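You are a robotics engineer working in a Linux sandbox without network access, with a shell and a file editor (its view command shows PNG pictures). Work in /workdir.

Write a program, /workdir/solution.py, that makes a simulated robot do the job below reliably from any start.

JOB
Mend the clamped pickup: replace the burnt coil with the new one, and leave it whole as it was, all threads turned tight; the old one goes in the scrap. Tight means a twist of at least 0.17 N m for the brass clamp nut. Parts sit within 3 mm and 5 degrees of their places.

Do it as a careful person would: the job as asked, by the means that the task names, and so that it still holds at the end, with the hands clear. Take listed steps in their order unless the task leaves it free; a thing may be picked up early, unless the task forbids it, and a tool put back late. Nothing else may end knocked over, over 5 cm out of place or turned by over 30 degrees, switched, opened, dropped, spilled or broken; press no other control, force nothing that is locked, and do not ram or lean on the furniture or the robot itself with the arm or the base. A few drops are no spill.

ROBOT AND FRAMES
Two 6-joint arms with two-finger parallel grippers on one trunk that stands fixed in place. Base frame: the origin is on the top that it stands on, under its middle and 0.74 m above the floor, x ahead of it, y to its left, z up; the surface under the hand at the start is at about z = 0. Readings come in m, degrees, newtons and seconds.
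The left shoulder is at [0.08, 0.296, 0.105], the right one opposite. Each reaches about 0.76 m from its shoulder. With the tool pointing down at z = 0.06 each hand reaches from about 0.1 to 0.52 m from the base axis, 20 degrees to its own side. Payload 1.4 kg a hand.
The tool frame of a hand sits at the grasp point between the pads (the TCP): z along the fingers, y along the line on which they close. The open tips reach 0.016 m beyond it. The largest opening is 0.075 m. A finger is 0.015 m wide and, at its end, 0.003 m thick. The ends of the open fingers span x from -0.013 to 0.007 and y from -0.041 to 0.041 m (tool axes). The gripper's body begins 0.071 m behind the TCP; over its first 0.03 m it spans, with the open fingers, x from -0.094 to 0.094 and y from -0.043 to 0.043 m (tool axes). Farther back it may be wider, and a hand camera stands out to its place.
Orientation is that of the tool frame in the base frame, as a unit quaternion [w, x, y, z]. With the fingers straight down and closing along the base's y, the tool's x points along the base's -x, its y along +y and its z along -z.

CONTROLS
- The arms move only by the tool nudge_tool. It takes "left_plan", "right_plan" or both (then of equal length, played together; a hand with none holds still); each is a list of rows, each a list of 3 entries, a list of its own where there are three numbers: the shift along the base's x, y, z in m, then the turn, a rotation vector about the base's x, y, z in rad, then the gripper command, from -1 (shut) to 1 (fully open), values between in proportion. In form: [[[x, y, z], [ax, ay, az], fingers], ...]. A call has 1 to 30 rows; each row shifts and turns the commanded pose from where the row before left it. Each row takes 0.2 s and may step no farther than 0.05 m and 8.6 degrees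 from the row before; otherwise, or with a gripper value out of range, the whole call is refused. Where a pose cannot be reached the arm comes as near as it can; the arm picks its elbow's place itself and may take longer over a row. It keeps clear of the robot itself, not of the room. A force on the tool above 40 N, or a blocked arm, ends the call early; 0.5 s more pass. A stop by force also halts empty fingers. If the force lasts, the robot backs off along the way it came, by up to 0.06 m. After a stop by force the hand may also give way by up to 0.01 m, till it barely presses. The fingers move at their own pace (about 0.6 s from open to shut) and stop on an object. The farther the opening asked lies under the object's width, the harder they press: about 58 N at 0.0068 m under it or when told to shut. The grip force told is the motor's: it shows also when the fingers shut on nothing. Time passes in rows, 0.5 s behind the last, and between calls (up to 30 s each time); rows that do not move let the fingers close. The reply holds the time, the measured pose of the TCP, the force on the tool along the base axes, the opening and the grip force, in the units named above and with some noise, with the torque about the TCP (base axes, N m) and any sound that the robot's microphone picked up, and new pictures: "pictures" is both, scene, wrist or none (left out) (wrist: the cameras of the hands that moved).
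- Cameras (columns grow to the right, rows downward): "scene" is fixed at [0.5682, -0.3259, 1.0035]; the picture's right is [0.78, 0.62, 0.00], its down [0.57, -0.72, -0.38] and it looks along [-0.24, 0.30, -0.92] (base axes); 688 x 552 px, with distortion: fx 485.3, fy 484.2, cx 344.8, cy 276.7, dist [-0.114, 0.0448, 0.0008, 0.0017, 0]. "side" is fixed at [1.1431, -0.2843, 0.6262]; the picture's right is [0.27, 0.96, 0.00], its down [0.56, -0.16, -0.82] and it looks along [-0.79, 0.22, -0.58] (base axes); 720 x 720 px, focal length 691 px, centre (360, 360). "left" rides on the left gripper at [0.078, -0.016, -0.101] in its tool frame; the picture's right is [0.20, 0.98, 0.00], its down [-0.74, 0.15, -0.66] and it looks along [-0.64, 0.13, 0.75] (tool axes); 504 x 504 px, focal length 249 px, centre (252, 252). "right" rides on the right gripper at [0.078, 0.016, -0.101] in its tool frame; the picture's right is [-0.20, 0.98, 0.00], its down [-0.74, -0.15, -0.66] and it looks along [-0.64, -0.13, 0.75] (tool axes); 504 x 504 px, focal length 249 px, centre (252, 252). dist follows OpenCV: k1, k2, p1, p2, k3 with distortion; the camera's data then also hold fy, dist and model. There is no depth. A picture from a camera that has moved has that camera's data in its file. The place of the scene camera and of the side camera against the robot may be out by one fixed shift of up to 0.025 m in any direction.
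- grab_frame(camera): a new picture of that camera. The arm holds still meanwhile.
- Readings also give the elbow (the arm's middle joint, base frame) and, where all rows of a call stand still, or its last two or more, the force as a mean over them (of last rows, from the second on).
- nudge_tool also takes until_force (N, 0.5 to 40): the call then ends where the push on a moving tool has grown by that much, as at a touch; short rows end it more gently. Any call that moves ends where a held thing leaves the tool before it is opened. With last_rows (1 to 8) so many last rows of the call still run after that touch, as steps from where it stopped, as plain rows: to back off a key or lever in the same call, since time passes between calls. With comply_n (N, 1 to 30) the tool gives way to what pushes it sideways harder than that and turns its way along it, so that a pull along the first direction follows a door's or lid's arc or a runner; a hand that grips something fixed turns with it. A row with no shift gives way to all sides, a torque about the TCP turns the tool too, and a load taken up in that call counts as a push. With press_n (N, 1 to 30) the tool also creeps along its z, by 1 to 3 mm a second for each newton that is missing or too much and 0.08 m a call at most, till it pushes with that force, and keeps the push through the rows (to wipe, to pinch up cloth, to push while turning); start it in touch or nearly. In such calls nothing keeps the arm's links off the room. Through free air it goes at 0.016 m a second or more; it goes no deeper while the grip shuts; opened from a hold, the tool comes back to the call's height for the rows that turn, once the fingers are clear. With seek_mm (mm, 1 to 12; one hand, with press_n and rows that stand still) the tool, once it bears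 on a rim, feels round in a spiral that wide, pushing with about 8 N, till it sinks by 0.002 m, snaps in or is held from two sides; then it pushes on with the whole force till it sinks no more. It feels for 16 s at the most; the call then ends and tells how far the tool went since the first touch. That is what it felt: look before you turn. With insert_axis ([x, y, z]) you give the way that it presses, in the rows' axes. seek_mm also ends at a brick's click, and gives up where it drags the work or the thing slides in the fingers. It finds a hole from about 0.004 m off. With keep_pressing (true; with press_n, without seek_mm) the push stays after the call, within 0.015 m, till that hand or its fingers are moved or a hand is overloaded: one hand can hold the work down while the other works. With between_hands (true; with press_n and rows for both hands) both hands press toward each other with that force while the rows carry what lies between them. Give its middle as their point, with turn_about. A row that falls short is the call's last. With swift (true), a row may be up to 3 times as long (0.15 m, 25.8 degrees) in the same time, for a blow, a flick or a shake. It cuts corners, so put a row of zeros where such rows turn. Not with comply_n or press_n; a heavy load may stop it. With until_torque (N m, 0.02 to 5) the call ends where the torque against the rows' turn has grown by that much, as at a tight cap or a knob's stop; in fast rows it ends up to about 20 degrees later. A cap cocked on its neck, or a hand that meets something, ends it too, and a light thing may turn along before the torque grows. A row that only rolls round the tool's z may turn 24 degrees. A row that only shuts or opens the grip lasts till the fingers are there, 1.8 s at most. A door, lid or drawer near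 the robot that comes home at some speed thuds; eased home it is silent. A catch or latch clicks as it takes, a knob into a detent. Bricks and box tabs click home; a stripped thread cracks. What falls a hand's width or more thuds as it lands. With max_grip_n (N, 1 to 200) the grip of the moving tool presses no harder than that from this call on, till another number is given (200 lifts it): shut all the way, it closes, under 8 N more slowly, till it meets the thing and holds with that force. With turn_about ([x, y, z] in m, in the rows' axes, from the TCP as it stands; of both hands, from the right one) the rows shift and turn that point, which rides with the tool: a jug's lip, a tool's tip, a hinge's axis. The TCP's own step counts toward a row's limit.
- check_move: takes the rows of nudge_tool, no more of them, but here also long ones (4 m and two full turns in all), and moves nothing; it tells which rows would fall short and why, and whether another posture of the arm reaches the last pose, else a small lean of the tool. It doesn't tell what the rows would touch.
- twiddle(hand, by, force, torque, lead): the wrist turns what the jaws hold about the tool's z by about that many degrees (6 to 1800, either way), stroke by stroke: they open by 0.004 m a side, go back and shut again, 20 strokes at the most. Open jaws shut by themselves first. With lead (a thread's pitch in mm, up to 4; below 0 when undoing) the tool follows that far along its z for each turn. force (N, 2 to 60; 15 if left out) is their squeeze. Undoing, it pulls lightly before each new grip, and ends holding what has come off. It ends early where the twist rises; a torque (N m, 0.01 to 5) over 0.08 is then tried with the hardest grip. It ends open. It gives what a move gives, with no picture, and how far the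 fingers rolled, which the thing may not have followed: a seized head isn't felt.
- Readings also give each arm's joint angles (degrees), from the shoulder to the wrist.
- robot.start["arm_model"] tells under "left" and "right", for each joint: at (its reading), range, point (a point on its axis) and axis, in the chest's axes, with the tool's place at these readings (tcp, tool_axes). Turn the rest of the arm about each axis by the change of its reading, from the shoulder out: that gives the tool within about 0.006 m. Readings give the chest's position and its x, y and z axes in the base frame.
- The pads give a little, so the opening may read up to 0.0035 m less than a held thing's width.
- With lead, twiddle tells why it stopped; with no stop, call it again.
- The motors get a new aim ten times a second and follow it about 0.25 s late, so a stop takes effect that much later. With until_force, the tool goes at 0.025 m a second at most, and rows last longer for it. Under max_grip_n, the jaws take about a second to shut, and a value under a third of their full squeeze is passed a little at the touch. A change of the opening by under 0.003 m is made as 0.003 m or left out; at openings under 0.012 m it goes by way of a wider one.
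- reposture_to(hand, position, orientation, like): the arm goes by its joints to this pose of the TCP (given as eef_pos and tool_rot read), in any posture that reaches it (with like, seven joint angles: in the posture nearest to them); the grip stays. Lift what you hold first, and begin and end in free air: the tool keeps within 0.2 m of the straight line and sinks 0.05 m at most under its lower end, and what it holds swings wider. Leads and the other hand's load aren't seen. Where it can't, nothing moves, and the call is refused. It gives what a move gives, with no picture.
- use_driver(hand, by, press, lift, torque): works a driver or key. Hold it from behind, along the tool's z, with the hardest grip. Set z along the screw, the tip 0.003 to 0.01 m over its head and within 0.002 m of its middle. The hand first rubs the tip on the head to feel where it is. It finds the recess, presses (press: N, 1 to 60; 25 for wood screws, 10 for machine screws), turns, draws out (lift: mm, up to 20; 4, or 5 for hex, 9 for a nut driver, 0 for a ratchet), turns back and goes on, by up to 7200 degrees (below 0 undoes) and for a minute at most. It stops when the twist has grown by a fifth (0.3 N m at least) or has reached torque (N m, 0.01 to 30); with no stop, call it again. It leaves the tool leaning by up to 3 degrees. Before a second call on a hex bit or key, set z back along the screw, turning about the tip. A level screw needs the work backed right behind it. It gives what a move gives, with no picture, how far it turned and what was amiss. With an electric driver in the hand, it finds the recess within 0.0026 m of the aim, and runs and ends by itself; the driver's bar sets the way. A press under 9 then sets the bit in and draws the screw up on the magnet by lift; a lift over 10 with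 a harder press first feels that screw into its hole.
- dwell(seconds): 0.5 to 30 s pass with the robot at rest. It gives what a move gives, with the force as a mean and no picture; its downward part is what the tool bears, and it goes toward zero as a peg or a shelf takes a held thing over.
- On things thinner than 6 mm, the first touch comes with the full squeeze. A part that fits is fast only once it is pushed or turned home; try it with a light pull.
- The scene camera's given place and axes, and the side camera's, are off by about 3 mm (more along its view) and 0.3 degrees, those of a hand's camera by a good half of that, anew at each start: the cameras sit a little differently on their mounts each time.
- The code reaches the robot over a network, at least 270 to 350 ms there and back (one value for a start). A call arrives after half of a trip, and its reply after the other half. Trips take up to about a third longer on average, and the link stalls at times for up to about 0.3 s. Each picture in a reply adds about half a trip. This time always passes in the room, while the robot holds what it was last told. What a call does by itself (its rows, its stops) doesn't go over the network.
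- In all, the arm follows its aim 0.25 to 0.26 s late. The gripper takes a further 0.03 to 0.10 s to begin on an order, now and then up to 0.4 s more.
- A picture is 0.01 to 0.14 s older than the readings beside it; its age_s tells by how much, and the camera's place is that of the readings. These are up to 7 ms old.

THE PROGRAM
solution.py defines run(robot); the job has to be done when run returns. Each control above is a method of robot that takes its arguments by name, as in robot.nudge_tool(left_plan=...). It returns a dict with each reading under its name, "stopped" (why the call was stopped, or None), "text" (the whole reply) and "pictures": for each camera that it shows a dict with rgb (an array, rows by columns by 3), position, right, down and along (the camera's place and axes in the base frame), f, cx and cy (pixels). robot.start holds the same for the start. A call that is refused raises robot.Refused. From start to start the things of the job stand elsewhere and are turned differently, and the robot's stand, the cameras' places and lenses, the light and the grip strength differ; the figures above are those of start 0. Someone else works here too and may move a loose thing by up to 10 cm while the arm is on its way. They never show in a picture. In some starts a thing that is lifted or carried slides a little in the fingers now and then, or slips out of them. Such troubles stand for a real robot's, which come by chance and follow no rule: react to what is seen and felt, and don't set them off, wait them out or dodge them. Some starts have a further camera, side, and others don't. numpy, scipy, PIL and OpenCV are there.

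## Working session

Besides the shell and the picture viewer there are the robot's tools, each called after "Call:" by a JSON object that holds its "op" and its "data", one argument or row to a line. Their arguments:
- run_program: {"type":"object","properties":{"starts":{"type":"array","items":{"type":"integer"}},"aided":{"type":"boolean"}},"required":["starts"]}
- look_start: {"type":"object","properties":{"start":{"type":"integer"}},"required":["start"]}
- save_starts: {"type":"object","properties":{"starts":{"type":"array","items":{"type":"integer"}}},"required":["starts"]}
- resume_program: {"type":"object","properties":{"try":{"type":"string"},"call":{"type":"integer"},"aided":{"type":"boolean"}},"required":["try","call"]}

Start 0 reads:
time_s: 0.0
left_eef_pos: [0.4858, 0.1948, 0.1822]
left_tool_rot: [0.244, 0.002, 0.968, -0.064]
left_contact_force: [0.0, 0.9, 0.0]
left_wrist_torque: [0.02, -0.04, 0.01]
left_gripper_width: 0.075
left_finger_force: 0.1
left_joint angles: [12.2, 20.8, 0.0, 68.9, 61.0, 88.7, 12.3]
left_elbow: [0.1708, 0.276, 0.352]
right_eef_pos: [0.3992, -0.2975, 0.1125]
right_tool_rot: [0.003, 0.003, 1.0, 0.002]
right_contact_force: [0.7, -0.1, 0.7]
right_wrist_torque: [0.02, -0.01, -0.02]
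right_gripper_width: 0.075
right_finger_force: 0.3
right_joint angles: [0.2, 24.5, 0.0, 77.4, 77.7, 89.7, 0.5]
right_elbow: [0.1899, -0.2989, 0.3451]
chest position: [-0.0001, 0.0, 0.1051]
chest axes: [[1.0, 0.0, 0.0], [0.0, 1.0, 0.0], [0.0, 0.0, 1.0]]
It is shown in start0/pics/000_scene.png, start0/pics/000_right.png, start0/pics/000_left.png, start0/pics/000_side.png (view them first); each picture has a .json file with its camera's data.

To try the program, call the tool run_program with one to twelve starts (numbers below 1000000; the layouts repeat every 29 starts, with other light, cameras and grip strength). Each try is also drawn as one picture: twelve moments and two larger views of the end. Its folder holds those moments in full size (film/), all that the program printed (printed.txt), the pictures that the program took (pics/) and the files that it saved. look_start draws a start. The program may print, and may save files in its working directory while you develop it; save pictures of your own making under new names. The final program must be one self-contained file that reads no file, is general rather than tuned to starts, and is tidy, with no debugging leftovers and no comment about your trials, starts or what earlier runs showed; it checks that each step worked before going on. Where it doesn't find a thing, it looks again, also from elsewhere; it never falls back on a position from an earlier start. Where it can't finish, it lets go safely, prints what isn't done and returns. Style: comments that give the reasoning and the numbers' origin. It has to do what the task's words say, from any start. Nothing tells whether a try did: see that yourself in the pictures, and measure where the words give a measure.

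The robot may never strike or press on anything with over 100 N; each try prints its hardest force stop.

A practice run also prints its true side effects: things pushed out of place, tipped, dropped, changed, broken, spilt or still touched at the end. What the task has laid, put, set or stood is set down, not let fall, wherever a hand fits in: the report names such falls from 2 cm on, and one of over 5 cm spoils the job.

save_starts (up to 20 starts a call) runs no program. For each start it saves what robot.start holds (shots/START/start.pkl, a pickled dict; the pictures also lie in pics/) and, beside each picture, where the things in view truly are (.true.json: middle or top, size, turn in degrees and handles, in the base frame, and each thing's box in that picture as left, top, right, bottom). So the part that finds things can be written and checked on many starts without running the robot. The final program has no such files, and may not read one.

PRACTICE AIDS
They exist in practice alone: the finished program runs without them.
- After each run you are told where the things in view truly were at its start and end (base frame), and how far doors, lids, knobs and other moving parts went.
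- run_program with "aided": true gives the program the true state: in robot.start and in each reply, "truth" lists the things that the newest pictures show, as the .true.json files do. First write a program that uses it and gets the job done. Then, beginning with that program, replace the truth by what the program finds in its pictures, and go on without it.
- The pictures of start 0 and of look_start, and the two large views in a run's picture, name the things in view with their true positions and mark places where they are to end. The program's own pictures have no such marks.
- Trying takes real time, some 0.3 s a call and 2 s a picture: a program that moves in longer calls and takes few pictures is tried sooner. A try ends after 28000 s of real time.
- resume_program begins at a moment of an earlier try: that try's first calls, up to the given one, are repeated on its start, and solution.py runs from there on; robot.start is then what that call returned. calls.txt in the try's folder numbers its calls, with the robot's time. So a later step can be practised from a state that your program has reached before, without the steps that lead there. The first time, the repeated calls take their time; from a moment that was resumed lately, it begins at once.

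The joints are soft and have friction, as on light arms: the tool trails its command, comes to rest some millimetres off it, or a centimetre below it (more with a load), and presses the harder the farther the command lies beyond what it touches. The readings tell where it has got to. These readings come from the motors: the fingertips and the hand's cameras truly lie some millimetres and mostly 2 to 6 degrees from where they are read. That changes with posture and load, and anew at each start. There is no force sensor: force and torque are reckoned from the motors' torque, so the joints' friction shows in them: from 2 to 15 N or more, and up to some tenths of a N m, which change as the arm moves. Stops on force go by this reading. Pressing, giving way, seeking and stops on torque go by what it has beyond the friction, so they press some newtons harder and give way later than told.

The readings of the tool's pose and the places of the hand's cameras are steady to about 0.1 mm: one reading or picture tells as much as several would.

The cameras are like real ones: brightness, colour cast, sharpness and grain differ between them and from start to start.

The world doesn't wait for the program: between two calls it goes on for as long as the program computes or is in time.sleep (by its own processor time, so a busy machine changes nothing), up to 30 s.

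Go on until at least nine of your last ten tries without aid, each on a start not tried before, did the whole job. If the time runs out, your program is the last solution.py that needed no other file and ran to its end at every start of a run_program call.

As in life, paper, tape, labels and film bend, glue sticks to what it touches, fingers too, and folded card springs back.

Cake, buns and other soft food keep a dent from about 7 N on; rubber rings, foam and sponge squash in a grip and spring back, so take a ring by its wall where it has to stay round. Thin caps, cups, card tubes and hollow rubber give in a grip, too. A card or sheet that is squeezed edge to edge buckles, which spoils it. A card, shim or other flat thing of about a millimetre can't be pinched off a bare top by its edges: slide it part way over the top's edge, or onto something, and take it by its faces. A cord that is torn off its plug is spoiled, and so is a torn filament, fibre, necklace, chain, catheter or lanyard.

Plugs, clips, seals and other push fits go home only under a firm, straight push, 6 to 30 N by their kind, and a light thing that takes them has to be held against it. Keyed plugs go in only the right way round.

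```bash
cd /workdir; ls -laR . | head -60; cat start0/pics/*.json; nproc; free -g; python3 --version
```

```text
.:
total 16
drwxr-xr-x  4 agent agent 4096 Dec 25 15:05 .
drwxr-xr-x 22 root  root  4096 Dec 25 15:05 ..
drwxr-xr-x  2 agent agent 4096 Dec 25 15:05 pics
drwxr-xr-x  3 agent agent 4096 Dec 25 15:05 start0

./pics:
total 8
drwxr-xr-x 2 agent agent 4096 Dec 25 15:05 .
drwxr-xr-x 4 agent agent 4096 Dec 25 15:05 ..

./start0:
total 12
drwxr-xr-x 3 agent agent 4096 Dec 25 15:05 .
drwxr-xr-x 4 agent agent 4096 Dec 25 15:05 ..
drwxr-xr-x 2 agent agent 4096 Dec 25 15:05 pics

./start0/pics:
total 1920
drwxr-xr-x 2 agent agent   4096 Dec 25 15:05 .
drwxr-xr-x 3 agent agent   4096 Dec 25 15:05 ..
-rw-r--r-- 1 agent agent    199 Jan  1  1970 000_left.json
-rw-r--r-- 1 agent agent 396969 Jan  1  1970 000_left.png
-rw-r--r-- 1 agent agent    199 Jan  1  1970 000_right.json
-rw-r--r-- 1 agent agent 317648 Jan  1  1970 000_right.png
-rw-r--r-- 1 agent agent    275 Jan  1  1970 000_scene.json
-rw-r--r-- 1 agent agent 568987 Jan  1  1970 000_scene.png
-rw-r--r-- 1 agent agent    197 Jan  1  1970 000_side.json
-rw-r--r-- 1 agent agent 654384 Jan  1  1970 000_side.png
{"position": [0.3691, 0.1888, 0.2362], "right": [-0.1445, 0.9654, -0.2173], "down": [0.3468, 0.2551, 0.9026], "along": [0.9268, 0.0551, -0.3716], "f": 249.3, "cx": 252.0, "cy": 252.0, "age_s": 0.088}{"position": [0.3211, -0.2815, 0.2144], "right": [0.2074, 0.9782, 0.0045], "down": [0.7341, -0.1587, 0.6603], "along": [0.6466, -0.1336, -0.751], "f": 249.3, "cx": 252.0, "cy": 252.0, "age_s": 0.092}{"position": [0.5682, -0.3259, 1.0035], "right": [0.7839, 0.6209, 0.0], "down": [0.5731, -0.7236, -0.3845], "along": [-0.2387, 0.3014, -0.9231], "f": 485.3, "cx": 344.8, "cy": 276.7, "fy": 484.2, "dist": [-0.114, 0.0448, 0.0008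, 0.0017, 0], "model": "radial", "age_s": 0.106}{"position": [1.1431, -0.2843, 0.6262], "right": [0.2705, 0.9627, 0.0], "down": [0.5566, -0.1564, -0.8159], "along": [-0.7855, 0.2207, -0.5782], "f": 691.4, "cx": 360.0, "cy": 360.0, "age_s": 0.11}2
               total        used        free      shared  buff/cache   available
Mem:               3           0           3           0           0           3
Swap:              0           0           0
Python 3.13.15
```

View /workdir/start0/pics/000_scene.png

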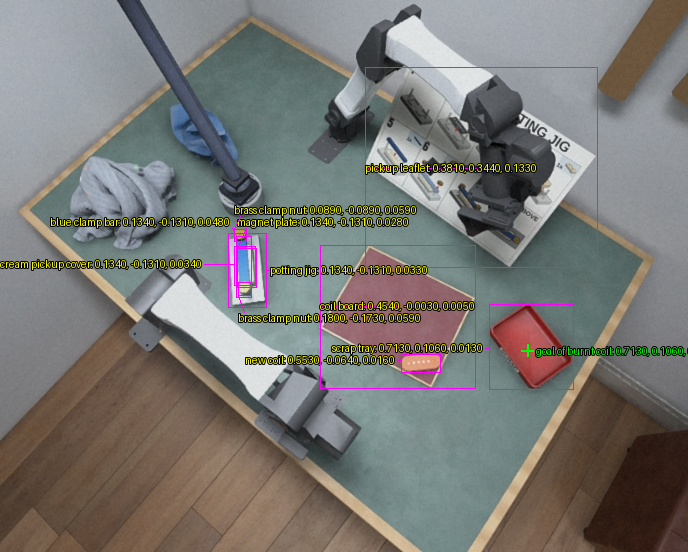

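View /workdir/start0/pics/000_right.png

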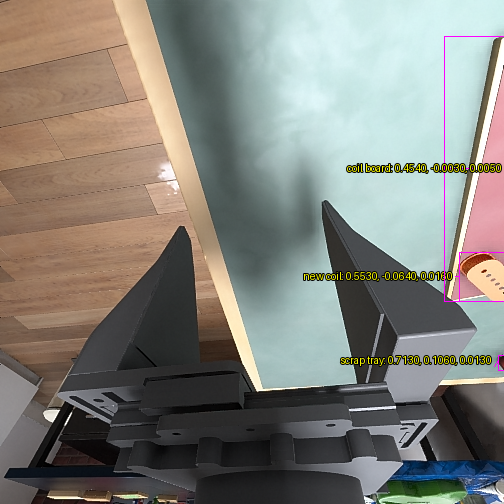

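View /workdir/start0/pics/000_left.png

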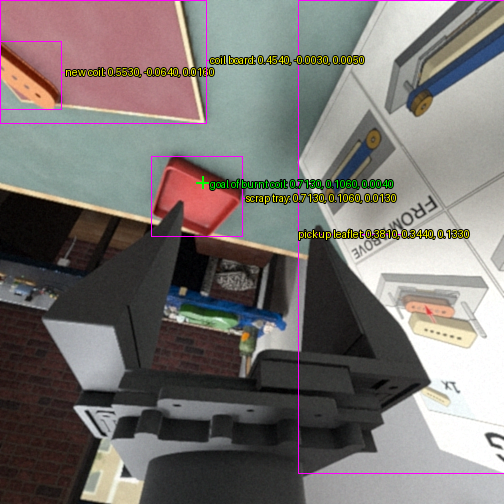

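View /workdir/start0/pics/000_side.png

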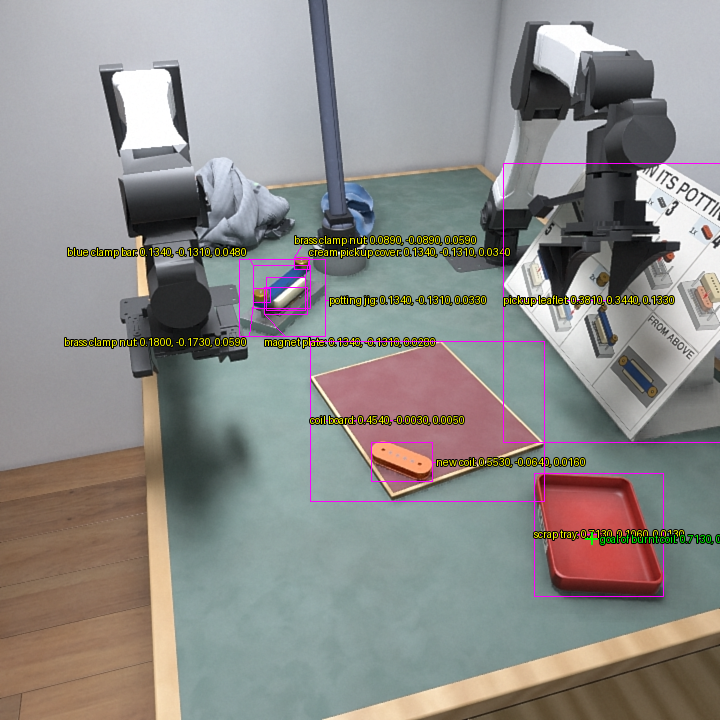

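Call:
{"op": "save_starts", "data": {
  "starts": [0,1,2,3,4,5,6,7,8,9,10,11,12,13,14,15,16,17,18,19]
}}

```text
shots/0: start.pkl, pics/000_scene.true.json, pics/000_right.true.json, pics/000_left.true.json, pics/000_side.true.json
shots/1: start.pkl, pics/000_scene.true.json, pics/000_right.true.json, pics/000_left.true.json, pics/000_side.true.json
shots/2: start.pkl, pics/000_scene.true.json, pics/000_right.true.json, pics/000_left.true.json, pics/000_side.true.json
shots/3: start.pkl, pics/000_scene.true.json, pics/000_right.true.json, pics/000_left.true.json, pics/000_side.true.json
shots/4: start.pkl, pics/000_scene.true.json, pics/000_right.true.json, pics/000_left.true.json, pics/000_side.true.json
shots/5: start.pkl, pics/000_scene.true.json, pics/000_right.true.json, pics/000_left.true.json, pics/000_side.true.json
shots/6: start.pkl, pics/000_scene.true.json, pics/000_right.true.json, pics/000_left.true.json, pics/000_side.true.json
shots/7: start.pkl, pics/000_scene.true.json, pics/000_right.true.json, pics/000_left.true.json, pics/000_side.true.json
shots/8: start.pkl, pics/000_scene.true.json, pics/000_right.true.json, pics/000_left.true.json, pics/000_side.true.json
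shots/9: start.pkl, pics/000_scene.true.json, pics/000_right.true.json, pics/000_left.true.json, pics/000_side.true.json
shots/10: start.pkl, pics/000_scene.true.json, pics/000_right.true.json, pics/000_left.true.json, pics/000_side.true.json
shots/11: start.pkl, pics/000_scene.true.json, pics/000_right.true.json, pics/000_left.true.json, pics/000_side.true.json
shots/12: start.pkl, pics/000_scene.true.json, pics/000_right.true.json, pics/000_left.true.json, pics/000_side.true.json
shots/13: start.pkl, pics/000_scene.true.json, pics/000_right.true.json, pics/000_left.true.json, pics/000_side.true.json
shots/14: start.pkl, pics/000_scene.true.json, pics/000_right.true.json, pics/000_left.true.json, pics/000_side.true.json
shots/15: start.pkl, pics/000_scene.true.json, pics/000_right.true.json, pics/000_left.true.json, pics/000_side.true.json
shots/16: start.pkl, pics/000_scene.true.json, pics/000_right.true.json, pics/000_left.true.json, pics/000_side.true.json
shots/17: start.pkl, pics/000_scene.true.json, pics/000_right.true.json, pics/000_left.true.json, pics/000_side.true.json
shots/18: start.pkl, pics/000_scene.true.json, pics/000_right.true.json, pics/000_left.true.json, pics/000_side.true.json
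shots/19: start.pkl, pics/000_scene.true.json, pics/000_right.true.json, pics/000_left.true.json, pics/000_side.true.json
```

Call:
{"op": "save_starts", "data": {
  "starts": [20,21,22,23,24,25,26,27,28,29,30,31,32,33,34,35,36,37,38,39]
}}

```text
shots/20: start.pkl, pics/000_scene.true.json, pics/000_right.true.json, pics/000_left.true.json, pics/000_side.true.json
shots/21: start.pkl, pics/000_scene.true.json, pics/000_right.true.json, pics/000_left.true.json, pics/000_side.true.json
shots/22: start.pkl, pics/000_scene.true.json, pics/000_right.true.json, pics/000_left.true.json, pics/000_side.true.json
shots/23: start.pkl, pics/000_scene.true.json, pics/000_right.true.json, pics/000_left.true.json, pics/000_side.true.json
shots/24: start.pkl, pics/000_scene.true.json, pics/000_right.true.json, pics/000_left.true.json, pics/000_side.true.json
shots/25: start.pkl, pics/000_scene.true.json, pics/000_right.true.json, pics/000_left.true.json, pics/000_side.true.json
shots/26: start.pkl, pics/000_scene.true.json, pics/000_right.true.json, pics/000_left.true.json, pics/000_side.true.json
shots/27: start.pkl, pics/000_scene.true.json, pics/000_right.true.json, pics/000_left.true.json, pics/000_side.true.json
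shots/28: start.pkl, pics/000_scene.true.json, pics/000_right.true.json, pics/000_left.true.json, pics/000_side.true.json
shots/29: start.pkl, pics/000_scene.true.json, pics/000_right.true.json, pics/000_left.true.json, pics/000_side.true.json
shots/30: start.pkl, pics/000_scene.true.json, pics/000_right.true.json, pics/000_left.true.json, pics/000_side.true.json
shots/31: start.pkl, pics/000_scene.true.json, pics/000_right.true.json, pics/000_left.true.json, pics/000_side.true.json
shots/32: start.pkl, pics/000_scene.true.json, pics/000_right.true.json, pics/000_left.true.json, pics/000_side.true.json
shots/33: start.pkl, pics/000_scene.true.json, pics/000_right.true.json, pics/000_left.true.json, pics/000_side.true.json
shots/34: start.pkl, pics/000_scene.true.json, pics/000_right.true.json, pics/000_left.true.json, pics/000_side.true.json
shots/35: start.pkl, pics/000_scene.true.json, pics/000_right.true.json, pics/000_left.true.json, pics/000_side.true.json
shots/36: start.pkl, pics/000_scene.true.json, pics/000_right.true.json, pics/000_left.true.json, pics/000_side.true.json
shots/37: start.pkl, pics/000_scene.true.json, pics/000_right.true.json, pics/000_left.true.json, pics/000_side.true.json
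shots/38: start.pkl, pics/000_scene.true.json, pics/000_right.true.json, pics/000_left.true.json, pics/000_side.true.json
shots/39: start.pkl, pics/000_scene.true.json, pics/000_right.true.json, pics/000_left.true.json, pics/000_side.true.json
```

```bash
cd /workdir; ls shots/0/pics; python3 -c "
import json
d=json.load(open('shots/0/pics/000_scene.true.json'))
print(json.dumps(d))
"; python3 -c "
import pickle
d=pickle.load(open('shots/0/start.pkl','rb'))
for k,v in d.items():
    if k=='pictures':
        for c,p in v.items(): print(c,{kk:(vv.shape if hasattr(vv,'shape') else vv) for kk,vv in p.items()})
    else: print(k,':',v)
"
```

```text
000_left.json
000_left.png
000_left.true.json
000_right.json
000_right.png
000_right.true.json
000_scene.json
000_scene.png
000_scene.true.json
000_side.json
000_side.png
000_side.true.json
{"time_s": 0.0, "things": [{"name": "potting jig", "centre": [0.134, -0.131, 0.033], "size": [0.16, 0.07, 0.066], "yaw": -43.0, "tilt": 0, "foot_top_z": [0.0, 0.066], "box": [228, 233, 266, 307]}, {"name": "magnet plate", "centre": [0.134, -0.131, 0.028], "size": [0.09, 0.04, 0.02], "yaw": -43.0, "tilt": 0, "foot_top_z": [0.018, 0.037], "box": [237, 248, 256, 287]}, {"name": "new coil", "centre": [0.553, -0.064, 0.016], "size": [0.079, 0.03, 0.013], "yaw": 44.0, "tilt": 0, "foot_top_z": [0.009, 0.022], "box": [401, 354, 440, 372]}, {"name": "cream pickup cover", "centre": [0.134, -0.131, 0.034], "size": [0.088, 0.038, 0.018], "yaw": -43.0, "tilt": 0, "foot_top_z": [0.025, 0.043], "box": [234, 246, 255, 285]}, {"name": "blue clamp bar", "centre": [0.134, -0.131, 0.048], "size": [0.148, 0.022, 0.01], "yaw": -43.0, "tilt": 0, "foot_top_z": [0.043, 0.053], "box": [236, 236, 251, 297]}, {"name": "brass clamp nut", "centre": [0.089, -0.089, 0.059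], "size": [0.025, 0.025, 0.012], "yaw": -43.0, "tilt": 0, "foot_top_z": [0.053, 0.065], "box": [234, 229, 246, 241]}, {"name": "brass clamp nut", "centre": [0.18, -0.173, 0.059], "size": [0.025, 0.025, 0.012], "yaw": -43.0, "tilt": 0, "foot_top_z": [0.053, 0.065], "box": [238, 282, 251, 295]}, {"name": "scrap", "top": [0.713, 0.106, 0.004], "size": [0.144, 0.104], "yaw": -20.0}, {"name": "pickup leaflet", "centre": [0.381, 0.344, 0.133], "size": [0.42, 0.193, 0.265], "yaw": -3.0, "tilt": 0, "foot_top_z": [0.0, 0.265], "box": [365, 67, 597, 267]}, {"name": "coil board", "centre": [0.454, -0.003, 0.005], "size": [0.26, 0.22, 0.009], "yaw": 9.0, "tilt": 0, "foot_top_z": [0.0, 0.009], "box": [320, 245, 475, 388]}, {"name": "scrap tray", "centre": [0.713, 0.106, 0.013], "size": [0.15, 0.11, 0.025], "yaw": -20.0, "tilt": 0, "foot_top_z": [0.0, 0.025], "box": [489, 304, 573, 389]}]}
stopped : None
text : time_s: 0.0
left_eef_pos: [0.4858, 0.1948, 0.1822]
left_tool_rot: [0.244, 0.002, 0.968, -0.064]
left_contact_force: [0.0, 0.9, 0.0]
left_wrist_torque: [0.02, -0.04, 0.01]
left_gripper_width: 0.075
left_finger_force: 0.1
left_joint angles: [12.2, 20.8, 0.0, 68.9, 61.0, 88.7, 12.3]
left_elbow: [0.1708, 0.276, 0.352]
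right_eef_pos: [0.3992, -0.2975, 0.1125]
right_tool_rot: [0.003, 0.003, 1.0, 0.002]
right_contact_force: [0.7, -0.1, 0.7]
right_wrist_torque: [0.02, -0.01, -0.02]
right_gripper_width: 0.075
right_finger_force: 0.3
right_joint angles: [0.2, 24.5, 0.0, 77.4, 77.7, 89.7, 0.5]
right_elbow: [0.1899, -0.2989, 0.3451]
chest position: [-0.0001, 0.0, 0.1051]
chest axes: [[1.0, 0.0, 0.0], [0.0, 1.0, 0.0], [0.0, 0.0, 1.0]]
time_s : 0.0
left_eef_pos : [0.4858, 0.1948, 0.1822]
left_tool_rot : [0.244, 0.002, 0.968, -0.064]
left_contact_force : [0.0, 0.9, 0.0]
left_wrist_torque : [0.02, -0.04, 0.01]
left_gripper_width : 0.075
left_finger_force : 0.1
left_joint angles : [12.2, 20.8, 0.0, 68.9, 61.0, 88.7, 12.3]
left_elbow : [0.1708, 0.276, 0.352]
right_eef_pos : [0.3992, -0.2975, 0.1125]
right_tool_rot : [0.003, 0.003, 1.0, 0.002]
right_contact_force : [0.7, -0.1, 0.7]
right_wrist_torque : [0.02, -0.01, -0.02]
right_gripper_width : 0.075
right_finger_force : 0.3
right_joint angles : [0.2, 24.5, 0.0, 77.4, 77.7, 89.7, 0.5]
right_elbow : [0.1899, -0.2989, 0.3451]
chest position : [-0.0001, 0.0, 0.1051]
chest axes : [[1.0, 0.0, 0.0], [0.0, 1.0, 0.0], [0.0, 0.0, 1.0]]
scene {'position': (3,), 'right': (3,), 'down': (3,), 'along': (3,), 'f': 485.3, 'cx': 344.8, 'cy': 276.7, 'fy': 484.2, 'dist': (5,), 'model': 'radial', 'age_s': 0.106, 'rgb': (552, 688, 3)}
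right {'position': (3,), 'right': (3,), 'down': (3,), 'along': (3,), 'f': 249.3, 'cx': 252.0, 'cy': 252.0, 'age_s': 0.092, 'rgb': (504, 504, 3)}
left {'position': (3,), 'right': (3,), 'down': (3,), 'along': (3,), 'f': 249.3, 'cx': 252.0, 'cy': 252.0, 'age_s': 0.088, 'rgb': (504, 504, 3)}
side {'position': (3,), 'right': (3,), 'down': (3,), 'along': (3,), 'f': 691.4, 'cx': 360.0, 'cy': 360.0, 'age_s': 0.11, 'rgb': (720, 720, 3)}
arm_model : {'left': {'at': [12.17, 20.85, 0.0, 68.91, 61.05, 88.73, 12.27], 'range': [[-148.0, 173.0], [-88.0, 118.0], [0.0, 0.0], [2.0, 175.0], [-88.0, 88.0], [2.0, 178.0], [-118.0, 118.0]], 'point': [[0.06, 0.3, -0.0409], [0.0795, 0.2958, 0.0], [0.0795, 0.2958, 0.0], [0.1714, 0.2759, 0.2467], [0.4106, 0.2243, 0.3078], [0.4796, 0.2095, 0.2624], [0.4626, 0.2124, 0.2124]], 'axis': [[0.0, 0.0, -1.0], [0.2109, 0.9775, 0.0], [0.0, 0.0, 0.0], [0.2109, 0.9775, 0.0], [0.2109, 0.9775, 0.0], [0.8533, -0.1841, 0.4878], [-0.472, 0.1245, 0.8727]], 'slides': [False, False, False, False, False, False, False], 'tcp': [0.4857, 0.1948, 0.0773], 'tool_axes': [[-0.8809, -0.0273, -0.4725], [0.035, 0.9918, -0.1226], [0.472, -0.1245, -0.8727]]}, 'right': {'at': [0.22, 24.52, 0.0, 77.43, 77.65, 89.71, 0.49], 'range': [[-148.0, 173.0], [-88.0, 118.0], [0.0, 0.0], [2.0, 175.0], [-88.0, 88.0], [2.0, 178.0], [-118.0, 118.0]], 'point': [[0.06, -0.3, -0.0409], [0.08, -0.2999, 0.0], [0.08, -0.2999, 0.0], [0.1896, -0.2995, 0.2402], [0.4417, -0.2985, 0.2482], [0.4817, -0.2984, 0.1745], [0.4424, -0.2983, 0.1389]], 'axis': [[0.0, 0.0, 1.0], [-0.0039, 1.0, 0.0], [0.0, 0.0, 0.0], [-0.0039, 1.0, 0.0], [-0.0039, 1.0, 0.0], [-1.0, -0.0039, -0.0069], [0.0069, 0.005, -1.0]], 'slides': [False, False, False, False, False, False, False], 'tcp': [0.3993, -0.2975, 0.0076], 'tool_axes': [[-1.0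, 0.0046, -0.0069], [0.0046, 1.0, 0.005], [0.0069, 0.005, -1.0]]}}
```

```bash
cd /workdir; cat > lay.py <<'E'
import json,pickle,glob
for s in range(40):
    T={}
    for c in ['scene','side','left','right']:
        try: d=json.load(open(f'shots/{s}/pics/000_{c}.true.json'))
        except: continue
        for t in d['things']:
            T.setdefault(t['name'],t)
    st=pickle.load(open(f'shots/{s}/start.pkl','rb'))
    def f(n):
        t=T.get(n)
        if t is None: return n+' NONE'
        return f"{t['centre'][0]:.3f},{t['centre'][1]:.3f},{t['yaw']:.0f}"
    print(s,'jig',f('potting jig'),'| new',f('new coil'),'| board',f('coil board'),'| tray',f('scrap tray'),'| leaf',f('pickup leaflet'),list(st['pictures'].keys())[3:], [n for n in T if n not in ['potting jig','new coil','coil board','scrap tray','pickup leaflet','magnet plate','cream pickup cover','blue clamp bar','brass clamp nut','scrap']])
    print('     sizes',[T[n]['size'] for n in ['potting jig','magnet plate','new coil','cream pickup cover','blue clamp bar','brass clamp nut','coil board','scrap tray'] if n in T], st['left_eef_pos'],st['right_eef_pos'])
E
python3 lay.py
```

```text
0 jig 0.134,-0.131,-43 | new 0.553,-0.064,44 | board 0.454,-0.003,9 | tray 0.713,0.106,-20 | leaf 0.381,0.344,-3 ['side'] []
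     sizes [[0.16, 0.07, 0.066], [0.09, 0.04, 0.02], [0.079, 0.03, 0.013], [0.088, 0.038, 0.018], [0.148, 0.022, 0.01], [0.025, 0.025, 0.012], [0.26, 0.22, 0.009], [0.15, 0.11, 0.025]] [0.4858, 0.1948, 0.1822] [0.3992, -0.2975, 0.1125]
1 jig 0.194,0.048,-51 | new 0.391,-0.051,60 | board 0.530,-0.005,0 | tray 0.788,0.058,19 | leaf 0.367,0.343,-1 ['side'] []
     sizes [[0.16, 0.07, 0.066], [0.09, 0.04, 0.02], [0.079, 0.03, 0.013], [0.088, 0.038, 0.018], [0.148, 0.022, 0.01], [0.025, 0.025, 0.012], [0.26, 0.22, 0.009], [0.15, 0.11, 0.025]] [0.3878, 0.2197, 0.1316] [0.3987, -0.2973, 0.1318]
2 jig 0.302,0.216,-119 | new 0.243,0.061,139 | board 0.294,-0.022,-89 | tray 0.369,-0.284,-115 | leaf 0.609,0.078,-85 ['side'] ['blue cloth']
     sizes [[0.16, 0.07, 0.066], [0.09, 0.04, 0.02], [0.079, 0.03, 0.013], [0.088, 0.038, 0.018], [0.148, 0.022, 0.01], [0.025, 0.025, 0.012], [0.26, 0.22, 0.009], [0.15, 0.11, 0.025]] [0.3992, 0.2971, 0.1184] [0.3973, -0.2974, 0.1319]
3 jig 0.266,0.361,-109 | new 0.223,0.071,-89 | board 0.305,-0.043,-88 | tray 0.344,-0.291,-108 | leaf 0.646,0.078,-86 ['side'] ['blue cloth']
     sizes [[0.16, 0.07, 0.066], [0.09, 0.04, 0.02], [0.079, 0.03, 0.013], [0.088, 0.038, 0.018], [0.148, 0.022, 0.01], [0.025, 0.025, 0.012], [0.26, 0.22, 0.009], [0.15, 0.11, 0.025]] [0.3995, 0.2971, 0.1155] [0.3995, -0.2976, 0.131]
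4 jig 0.285,0.254,-128 | new 0.286,0.097,-127 | board 0.298,-0.135,-81 | tray 0.355,-0.381,-88 | leaf 0.604,0.051,-83 ['side'] ['blue cloth', 'control plate', 'tailpiece', 'saddle bridge', 'hardware board']
     sizes [[0.16, 0.07, 0.066], [0.09, 0.04, 0.02], [0.079, 0.03, 0.013], [0.088, 0.038, 0.018], [0.148, 0.022, 0.01], [0.025, 0.025, 0.012], [0.26, 0.22, 0.009], [0.15, 0.11, 0.025]] [0.3994, 0.2969, 0.1188] [0.3997, -0.2974, 0.1308]
5 jig 0.188,0.111,-27 | new 0.276,-0.197,-12 | board 0.301,-0.120,-94 | tray 0.399,-0.370,-76 | leaf 0.604,0.070,-94 ['side'] ['blue cloth', 'grey t-shirt']
     sizes [[0.16, 0.07, 0.066], [0.09, 0.04, 0.02], [0.079, 0.03, 0.013], [0.088, 0.038, 0.018], [0.148, 0.022, 0.01], [0.025, 0.025, 0.012], [0.26, 0.22, 0.009], [0.15, 0.11, 0.025]] [0.3975, 0.297, 0.1317] [0.399, -0.2978, 0.1308]
6 jig 0.232,0.341,-63 | new 0.220,0.071,65 | board 0.301,-0.057,-84 | tray 0.344,-0.300,-84 | leaf 0.609,0.188,-95 ['side'] ['blue cloth']
     sizes [[0.16, 0.07, 0.066], [0.09, 0.04, 0.02], [0.079, 0.03, 0.013], [0.088, 0.038, 0.018], [0.148, 0.022, 0.01], [0.025, 0.025, 0.012], [0.26, 0.22, 0.009], [0.15, 0.11, 0.025]] [0.3999, 0.2976, 0.1142] [0.3996, -0.2976, 0.131]
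7 jig 0.199,-0.118,41 | new 0.333,-0.003,120 | board 0.540,-0.001,8 | tray scrap tray NONE | leaf 0.404,0.333,-7 ['side'] []
     sizes [[0.16, 0.07, 0.066], [0.09, 0.04, 0.02], [0.079, 0.03, 0.013], [0.088, 0.038, 0.018], [0.148, 0.022, 0.01], [0.025, 0.025, 0.012], [0.26, 0.22, 0.009]] [0.3886, 0.2196, 0.1296] [0.3996, -0.2973, 0.1142]
8 jig 0.184,-0.130,-6 | new 0.555,-0.076,-56 | board 0.468,0.003,-13 | tray 0.735,0.104,24 | leaf 0.356,0.361,-2 ['side'] []
     sizes [[0.16, 0.07, 0.066], [0.09, 0.04, 0.02], [0.079, 0.03, 0.013], [0.088, 0.038, 0.018], [0.148, 0.022, 0.01], [0.025, 0.025, 0.012], [0.26, 0.22, 0.009], [0.15, 0.11, 0.025]] [0.3898, 0.2209, 0.1318] [0.3991, -0.2974, 0.1311]
9 jig 0.192,0.206,-78 | new 0.167,-0.127,126 | board 0.239,-0.050,-86 | tray 0.390,-0.318,-70 | leaf 0.570,0.030,-79 ['side'] ['blue cloth']
     sizes [[0.16, 0.07, 0.066], [0.09, 0.04, 0.02], [0.079, 0.03, 0.013], [0.088, 0.038, 0.018], [0.148, 0.022, 0.01], [0.025, 0.025, 0.012], [0.26, 0.22, 0.009], [0.15, 0.11, 0.025]] [0.3984, 0.297, 0.1317] [0.3992, -0.2972, 0.1308]
10 jig 0.204,0.176,-124 | new 0.257,-0.134,178 | board 0.302,-0.100,-102 | tray 0.405,-0.354,-90 | leaf 0.611,0.092,-83 ['side'] ['blue cloth', 'grey t-shirt']
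     sizes [[0.16, 0.07, 0.066], [0.09, 0.04, 0.02], [0.079, 0.03, 0.013], [0.088, 0.038, 0.018], [0.148, 0.022, 0.01], [0.025, 0.025, 0.012], [0.26, 0.22, 0.009], [0.15, 0.11, 0.025]] [0.3982, 0.2975, 0.1322] [0.3988, -0.2974, 0.131]
11 jig 0.205,-0.137,36 | new 0.593,-0.012,38 | board 0.542,-0.004,-4 | tray scrap tray NONE | leaf 0.388,0.359,3 ['side'] []
     sizes [[0.16, 0.07, 0.066], [0.09, 0.04, 0.02], [0.079, 0.03, 0.013], [0.088, 0.038, 0.018], [0.148, 0.022, 0.01], [0.025, 0.025, 0.012], [0.26, 0.22, 0.009]] [0.3006, 0.2419, 0.1334] [0.3987, -0.2975, 0.1349]
12 jig 0.313,0.270,-112 | new 0.290,0.109,15 | board 0.295,-0.030,-90 | tray 0.417,-0.264,-89 | leaf 0.620,0.077,-97 ['side'] ['blue cloth']
     sizes [[0.16, 0.07, 0.066], [0.09, 0.04, 0.02], [0.079, 0.03, 0.013], [0.088, 0.038, 0.018], [0.148, 0.022, 0.01], [0.025, 0.025, 0.012], [0.26, 0.22, 0.009], [0.15, 0.11, 0.025]] [0.3965, 0.2975, 0.1364] [0.3972, -0.2974, 0.1319]
13 jig 0.237,0.123,-130 | new 0.245,-0.166,142 | board 0.297,-0.150,-90 | tray 0.411,-0.396,-100 | leaf 0.630,0.064,-88 ['side'] ['blue cloth', 'grey t-shirt']
     sizes [[0.16, 0.07, 0.066], [0.09, 0.04, 0.02], [0.079, 0.03, 0.013], [0.088, 0.038, 0.018], [0.148, 0.022, 0.01], [0.025, 0.025, 0.012], [0.26, 0.22, 0.009], [0.15, 0.11, 0.025]] [0.3983, 0.2975, 0.136] [0.3984, -0.2974, 0.1309]
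14 jig 0.286,0.309,-85 | new 0.252,0.058,12 | board 0.247,0.042,-105 | tray 0.302,-0.204,-92 | leaf 0.568,0.199,-78 ['side'] ['blue cloth']
     sizes [[0.16, 0.07, 0.066], [0.09, 0.04, 0.02], [0.079, 0.03, 0.013], [0.088, 0.038, 0.018], [0.148, 0.022, 0.01], [0.025, 0.025, 0.012], [0.26, 0.22, 0.009], [0.15, 0.11, 0.025]] [0.3976, 0.2975, 0.1276] [0.3999, -0.2976, 0.1304]
15 jig 0.304,-0.177,48 | new 0.454,0.004,71 | board 0.530,-0.005,0 | tray 0.782,0.051,4 | leaf 0.441,0.325,-11 ['side'] []
     sizes [[0.16, 0.07, 0.066], [0.09, 0.04, 0.02], [0.079, 0.03, 0.013], [0.088, 0.038, 0.018], [0.148, 0.022, 0.01], [0.025, 0.025, 0.012], [0.26, 0.22, 0.009], [0.15, 0.11, 0.025]] [0.3887, 0.2192, 0.131] [0.3991, -0.2976, 0.1308]
16 jig 0.219,0.247,-38 | new 0.229,0.036,35 | board 0.243,0.000,-90 | tray 0.273,-0.234,-83 | leaf 0.563,0.205,-84 ['side'] ['blue cloth']
     sizes [[0.16, 0.07, 0.066], [0.09, 0.04, 0.02], [0.079, 0.03, 0.013], [0.088, 0.038, 0.018], [0.148, 0.022, 0.01], [0.025, 0.025, 0.012], [0.26, 0.22, 0.009], [0.15, 0.11, 0.025]] [0.3988, 0.2971, 0.1316] [0.3997, -0.2974, 0.1306]
17 jig 0.266,-0.180,-23 | new 0.403,-0.053,124 | board 0.528,0.004,1 | tray 0.780,0.054,0 | leaf 0.398,0.340,-6 ['side'] []
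     sizes [[0.16, 0.07, 0.066], [0.09, 0.04, 0.02], [0.079, 0.03, 0.013], [0.088, 0.038, 0.018], [0.148, 0.022, 0.01], [0.025, 0.025, 0.012], [0.26, 0.22, 0.009], [0.15, 0.11, 0.025]] [0.3877, 0.2194, 0.1318] [0.3986, -0.2975, 0.131]
18 jig 0.252,0.267,-117 | new 0.232,0.020,-146 | board 0.298,-0.125,-92 | tray 0.433,-0.372,-76 | leaf 0.626,0.034,-91 ['side'] ['blue cloth', 'grey t-shirt']
     sizes [[0.16, 0.07, 0.066], [0.09, 0.04, 0.02], [0.079, 0.03, 0.013], [0.088, 0.038, 0.018], [0.148, 0.022, 0.01], [0.025, 0.025, 0.012], [0.26, 0.22, 0.009], [0.15, 0.11, 0.025]] [0.3985, 0.2975, 0.1318] [0.398, -0.2979, 0.131]
19 jig 0.218,0.157,-72 | new 0.217,0.029,-160 | board 0.292,-0.133,-91 | tray 0.337,-0.378,-111 | leaf 0.620,0.051,-78 ['side'] ['blue cloth', 'grey t-shirt']
     sizes [[0.16, 0.07, 0.066], [0.09, 0.04, 0.02], [0.079, 0.03, 0.013], [0.088, 0.038, 0.018], [0.148, 0.022, 0.01], [0.025, 0.025, 0.012], [0.26, 0.22, 0.009], [0.15, 0.11, 0.025]] [0.3996, 0.2971, 0.1121] [0.398, -0.2974, 0.1312]
20 jig 0.175,0.210,-84 | new 0.277,0.145,4 | board 0.302,-0.042,-93 | tray 0.376,-0.296,-90 | leaf 0.626,0.151,-97 ['side'] ['blue cloth']
     sizes [[0.16, 0.07, 0.066], [0.09, 0.04, 0.02], [0.079, 0.03, 0.013], [0.088, 0.038, 0.018], [0.148, 0.022, 0.01], [0.025, 0.025, 0.012], [0.26, 0.22, 0.009], [0.15, 0.11, 0.025]] [0.3982, 0.2975, 0.1322] [0.3998, -0.2973, 0.1307]
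21 jig 0.191,0.217,-99 | new 0.241,0.033,-35 | board 0.297,-0.045,-82 | tray 0.388,-0.295,-81 | leaf 0.663,0.171,-91 ['side'] ['blue cloth']
     sizes [[0.16, 0.07, 0.066], [0.09, 0.04, 0.02], [0.079, 0.03, 0.013], [0.088, 0.038, 0.018], [0.148, 0.022, 0.01], [0.025, 0.025, 0.012], [0.26, 0.22, 0.009], [0.15, 0.11, 0.025]] [0.3969, 0.2975, 0.1338] [0.397, -0.2977, 0.132]
22 jig 0.240,0.192,-98 | new 0.273,-0.172,-157 | board 0.287,-0.081,-92 | tray 0.327,-0.393,-88 | leaf 0.614,0.011,-76 ['side'] ['blue cloth', 'grey t-shirt']
     sizes [[0.16, 0.07, 0.066], [0.09, 0.04, 0.02], [0.079, 0.03, 0.013], [0.088, 0.038, 0.018], [0.148, 0.022, 0.01], [0.025, 0.025, 0.012], [0.26, 0.22, 0.009], [0.15, 0.11, 0.025]] [0.3987, 0.2974, 0.1321] [0.3969, -0.2973, 0.1313]
23 jig 0.175,0.207,-84 | new 0.122,0.008,136 | board 0.193,-0.032,-87 | tray 0.275,-0.295,-89 | leaf 0.526,0.096,-80 ['side'] ['blue cloth']
     sizes [[0.16, 0.07, 0.066], [0.09, 0.04, 0.02], [0.079, 0.03, 0.013], [0.088, 0.038, 0.018], [0.148, 0.022, 0.01], [0.025, 0.025, 0.012], [0.26, 0.22, 0.009], [0.15, 0.11, 0.025]] [0.4001, 0.2971, 0.1375] [0.3971, -0.2975, 0.1295]
24 jig 0.176,0.144,-7 | new 0.233,-0.167,-96 | board 0.297,-0.076,-84 | tray 0.370,-0.342,-106 | leaf 0.623,0.065,-81 ['side'] ['blue cloth', 'grey t-shirt']
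     sizes [[0.16, 0.07, 0.066], [0.09, 0.04, 0.02], [0.079, 0.03, 0.013], [0.088, 0.038, 0.018], [0.148, 0.022, 0.01], [0.025, 0.025, 0.012], [0.26, 0.22, 0.009], [0.15, 0.11, 0.025]] [0.4, 0.2975, 0.1181] [0.3973, -0.2976, 0.1313]
25 jig 0.238,0.297,-124 | new 0.271,-0.211,102 | board 0.305,-0.110,-96 | tray 0.354,-0.369,-55 | leaf 0.607,0.009,-94 ['side'] ['blue cloth', 'grey t-shirt']
     sizes [[0.16, 0.07, 0.066], [0.09, 0.04, 0.02], [0.079, 0.03, 0.013], [0.088, 0.038, 0.018], [0.148, 0.022, 0.01], [0.025, 0.025, 0.012], [0.26, 0.22, 0.009], [0.15, 0.11, 0.025]] [0.3993, 0.2969, 0.132] [0.4, -0.2975, 0.1308]
26 jig 0.265,0.247,-92 | new 0.220,0.059,38 | board 0.303,-0.021,-79 | tray 0.415,-0.265,-89 | leaf 0.616,0.124,-83 ['side'] ['blue cloth']
     sizes [[0.16, 0.07, 0.066], [0.09, 0.04, 0.02], [0.079, 0.03, 0.013], [0.088, 0.038, 0.018], [0.148, 0.022, 0.01], [0.025, 0.025, 0.012], [0.26, 0.22, 0.009], [0.15, 0.11, 0.025]] [0.4001, 0.2972, 0.1089] [0.3977, -0.2972, 0.131]
27 jig 0.259,0.257,-107 | new 0.296,0.050,19 | board 0.295,-0.057,-95 | tray 0.387,-0.296,-82 | leaf 0.632,0.122,-86 ['side'] ['blue cloth']
     sizes [[0.16, 0.07, 0.066], [0.09, 0.04, 0.02], [0.079, 0.03, 0.013], [0.088, 0.038, 0.018], [0.148, 0.022, 0.01], [0.025, 0.025, 0.012], [0.26, 0.22, 0.009], [0.15, 0.11, 0.025]] [0.3991, 0.297, 0.1211] [0.3984, -0.2976, 0.131]
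28 jig 0.118,-0.150,3 | new 0.327,-0.361,-5 | board 0.344,-0.283,-55 | tray 0.629,-0.359,-50 | leaf 0.454,0.077,-55 ['side'] ['blue cloth']
     sizes [[0.16, 0.07, 0.066], [0.09, 0.04, 0.02], [0.079, 0.03, 0.013], [0.088, 0.038, 0.018], [0.148, 0.022, 0.01], [0.025, 0.025, 0.012], [0.26, 0.22, 0.009], [0.15, 0.11, 0.025]] [0.3074, 0.2976, 0.1808] [0.3987, -0.297, 0.1302]
29 jig 0.134,-0.131,-43 | new 0.553,-0.064,44 | board 0.454,-0.003,9 | tray 0.713,0.106,-20 | leaf 0.381,0.344,-3 ['side'] []
     sizes [[0.16, 0.07, 0.066], [0.09, 0.04, 0.02], [0.079, 0.03, 0.013], [0.088, 0.038, 0.018], [0.148, 0.022, 0.01], [0.025, 0.025, 0.012], [0.26, 0.22, 0.009], [0.15, 0.11, 0.025]] [0.4856, 0.1948, 0.1824] [0.3993, -0.2974, 0.1124]
30 jig 0.194,0.048,-51 | new 0.391,-0.051,60 | board 0.530,-0.005,0 | tray 0.788,0.058,19 | leaf 0.367,0.343,-1 ['side'] []
     sizes [[0.16, 0.07, 0.066], [0.09, 0.04, 0.02], [0.079, 0.03, 0.013], [0.088, 0.038, 0.018], [0.148, 0.022, 0.01], [0.025, 0.025, 0.012], [0.26, 0.22, 0.009], [0.15, 0.11, 0.025]] [0.3878, 0.2197, 0.1335] [0.3986, -0.2973, 0.1344]
31 jig 0.302,0.216,-119 | new 0.243,0.061,139 | board 0.294,-0.022,-89 | tray 0.369,-0.284,-115 | leaf 0.609,0.078,-85 ['side'] ['blue cloth']
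     sizes [[0.16, 0.07, 0.066], [0.09, 0.04, 0.02], [0.079, 0.03, 0.013], [0.088, 0.038, 0.018], [0.148, 0.022, 0.01], [0.025, 0.025, 0.012], [0.26, 0.22, 0.009], [0.15, 0.11, 0.025]] [0.3991, 0.2971, 0.1184] [0.3972, -0.2975, 0.1316]
32 jig 0.266,0.361,-109 | new 0.223,0.071,-89 | board 0.305,-0.043,-88 | tray 0.344,-0.291,-108 | leaf 0.646,0.078,-86 ['side'] ['blue cloth']
     sizes [[0.16, 0.07, 0.066], [0.09, 0.04, 0.02], [0.079, 0.03, 0.013], [0.088, 0.038, 0.018], [0.148, 0.022, 0.01], [0.025, 0.025, 0.012], [0.26, 0.22, 0.009], [0.15, 0.11, 0.025]] [0.3993, 0.2973, 0.1159] [0.3995, -0.2975, 0.1308]
33 jig 0.285,0.254,-128 | new 0.286,0.097,-127 | board 0.298,-0.135,-81 | tray 0.355,-0.381,-88 | leaf 0.604,0.051,-83 ['side'] ['blue cloth', 'grey t-shirt']
     sizes [[0.16, 0.07, 0.066], [0.09, 0.04, 0.02], [0.079, 0.03, 0.013], [0.088, 0.038, 0.018], [0.148, 0.022, 0.01], [0.025, 0.025, 0.012], [0.26, 0.22, 0.009], [0.15, 0.11, 0.025]] [0.3997, 0.2969, 0.119] [0.3995, -0.2974, 0.1304]
34 jig 0.188,0.111,-27 | new 0.276,-0.197,-12 | board 0.301,-0.120,-94 | tray 0.399,-0.370,-76 | leaf 0.604,0.070,-94 ['side'] ['blue cloth', 'grey t-shirt']
     sizes [[0.16, 0.07, 0.066], [0.09, 0.04, 0.02], [0.079, 0.03, 0.013], [0.088, 0.038, 0.018], [0.148, 0.022, 0.01], [0.025, 0.025, 0.012], [0.26, 0.22, 0.009], [0.15, 0.11, 0.025]] [0.3978, 0.2973, 0.1317] [0.3989, -0.2976, 0.1309]
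35 jig 0.232,0.341,-63 | new 0.220,0.071,65 | board 0.301,-0.057,-84 | tray 0.344,-0.300,-84 | leaf 0.609,0.188,-95 ['side'] ['blue cloth']
     sizes [[0.16, 0.07, 0.066], [0.09, 0.04, 0.02], [0.079, 0.03, 0.013], [0.088, 0.038, 0.018], [0.148, 0.022, 0.01], [0.025, 0.025, 0.012], [0.26, 0.22, 0.009], [0.15, 0.11, 0.025]] [0.3997, 0.2975, 0.1142] [0.3998, -0.2975, 0.1309]
36 jig 0.199,-0.118,41 | new 0.333,-0.003,120 | board 0.540,-0.001,8 | tray scrap tray NONE | leaf 0.404,0.333,-7 ['side'] []
     sizes [[0.16, 0.07, 0.066], [0.09, 0.04, 0.02], [0.079, 0.03, 0.013], [0.088, 0.038, 0.018], [0.148, 0.022, 0.01], [0.025, 0.025, 0.012], [0.26, 0.22, 0.009]] [0.3885, 0.2193, 0.1293] [0.3995, -0.2975, 0.1141]
37 jig 0.184,-0.130,-6 | new 0.555,-0.076,-56 | board 0.468,0.003,-13 | tray 0.735,0.104,24 | leaf 0.356,0.361,-2 ['side'] []
     sizes [[0.16, 0.07, 0.066], [0.09, 0.04, 0.02], [0.079, 0.03, 0.013], [0.088, 0.038, 0.018], [0.148, 0.022, 0.01], [0.025, 0.025, 0.012], [0.26, 0.22, 0.009], [0.15, 0.11, 0.025]] [0.3897, 0.221, 0.132] [0.3991, -0.2975, 0.1311]
38 jig 0.192,0.206,-78 | new 0.167,-0.127,126 | board 0.239,-0.050,-86 | tray 0.390,-0.318,-70 | leaf 0.570,0.030,-79 ['side'] ['blue cloth']
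     sizes [[0.16, 0.07, 0.066], [0.09, 0.04, 0.02], [0.079, 0.03, 0.013], [0.088, 0.038, 0.018], [0.148, 0.022, 0.01], [0.025, 0.025, 0.012], [0.26, 0.22, 0.009], [0.15, 0.11, 0.025]] [0.3986, 0.2968, 0.1317] [0.399, -0.2974, 0.1304]
39 jig 0.204,0.176,-124 | new 0.257,-0.134,178 | board 0.302,-0.100,-102 | tray 0.405,-0.354,-90 | leaf 0.611,0.092,-83 ['side'] ['blue cloth', 'grey t-shirt']
     sizes [[0.16, 0.07, 0.066], [0.09, 0.04, 0.02], [0.079, 0.03, 0.013], [0.088, 0.038, 0.018], [0.148, 0.022, 0.01], [0.025, 0.025, 0.012], [0.26, 0.22, 0.009], [0.15, 0.11, 0.025]] [0.3979, 0.2973, 0.1318] [0.3983, -0.2975, 0.1308]
```

```bash
cd /workdir; mkdir -p v; cat > mont.py <<'E'
import sys,cv2,numpy as np
def mont(files,out,cols=3,w=None,labels=None):
    ims=[]
    for i,f in enumerate(files):
        im=cv2.imread(f) if isinstance(f,str) else f.copy()
        if w: im=cv2.resize(im,(w,int(im.shape[0]*w/im.shape[1])),interpolation=cv2.INTER_AREA if w<im.shape[1] else cv2.INTER_CUBIC)
        if labels: cv2.putText(im,str(labels[i]),(5,18),0,0.6,(0,255,255),2)
        ims.append(im)
    H=max(i.shape[0] for i in ims);W=max(i.shape[1] for i in ims)
    rows=(len(ims)+cols-1)//cols
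    M=np.zeros((rows*H,cols*W,3),np.uint8)
    for k,i in enumerate(ims): M[k//cols*H:k//cols*H+i.shape[0],k%cols*W:k%cols*W+i.shape[1]]=i
    cv2.imwrite(out,M)
if __name__=='__main__':
    mont(sys.argv[4:],sys.argv[1],int(sys.argv[2]),int(sys.argv[3]),[f.split('/')[-1] for f in sys.argv[4:]])
E
python3 -c "
from mont import mont
S=[1,2,3,4,7,11]
mont([f'shots/{s}/pics/000_scene.png' for s in S],'v/a.png',3,None,S)
mont([f'shots/{s}/pics/000_side.png' for s in S],'v/b.png',3,640,S)
"
```

```text
(no output)
```

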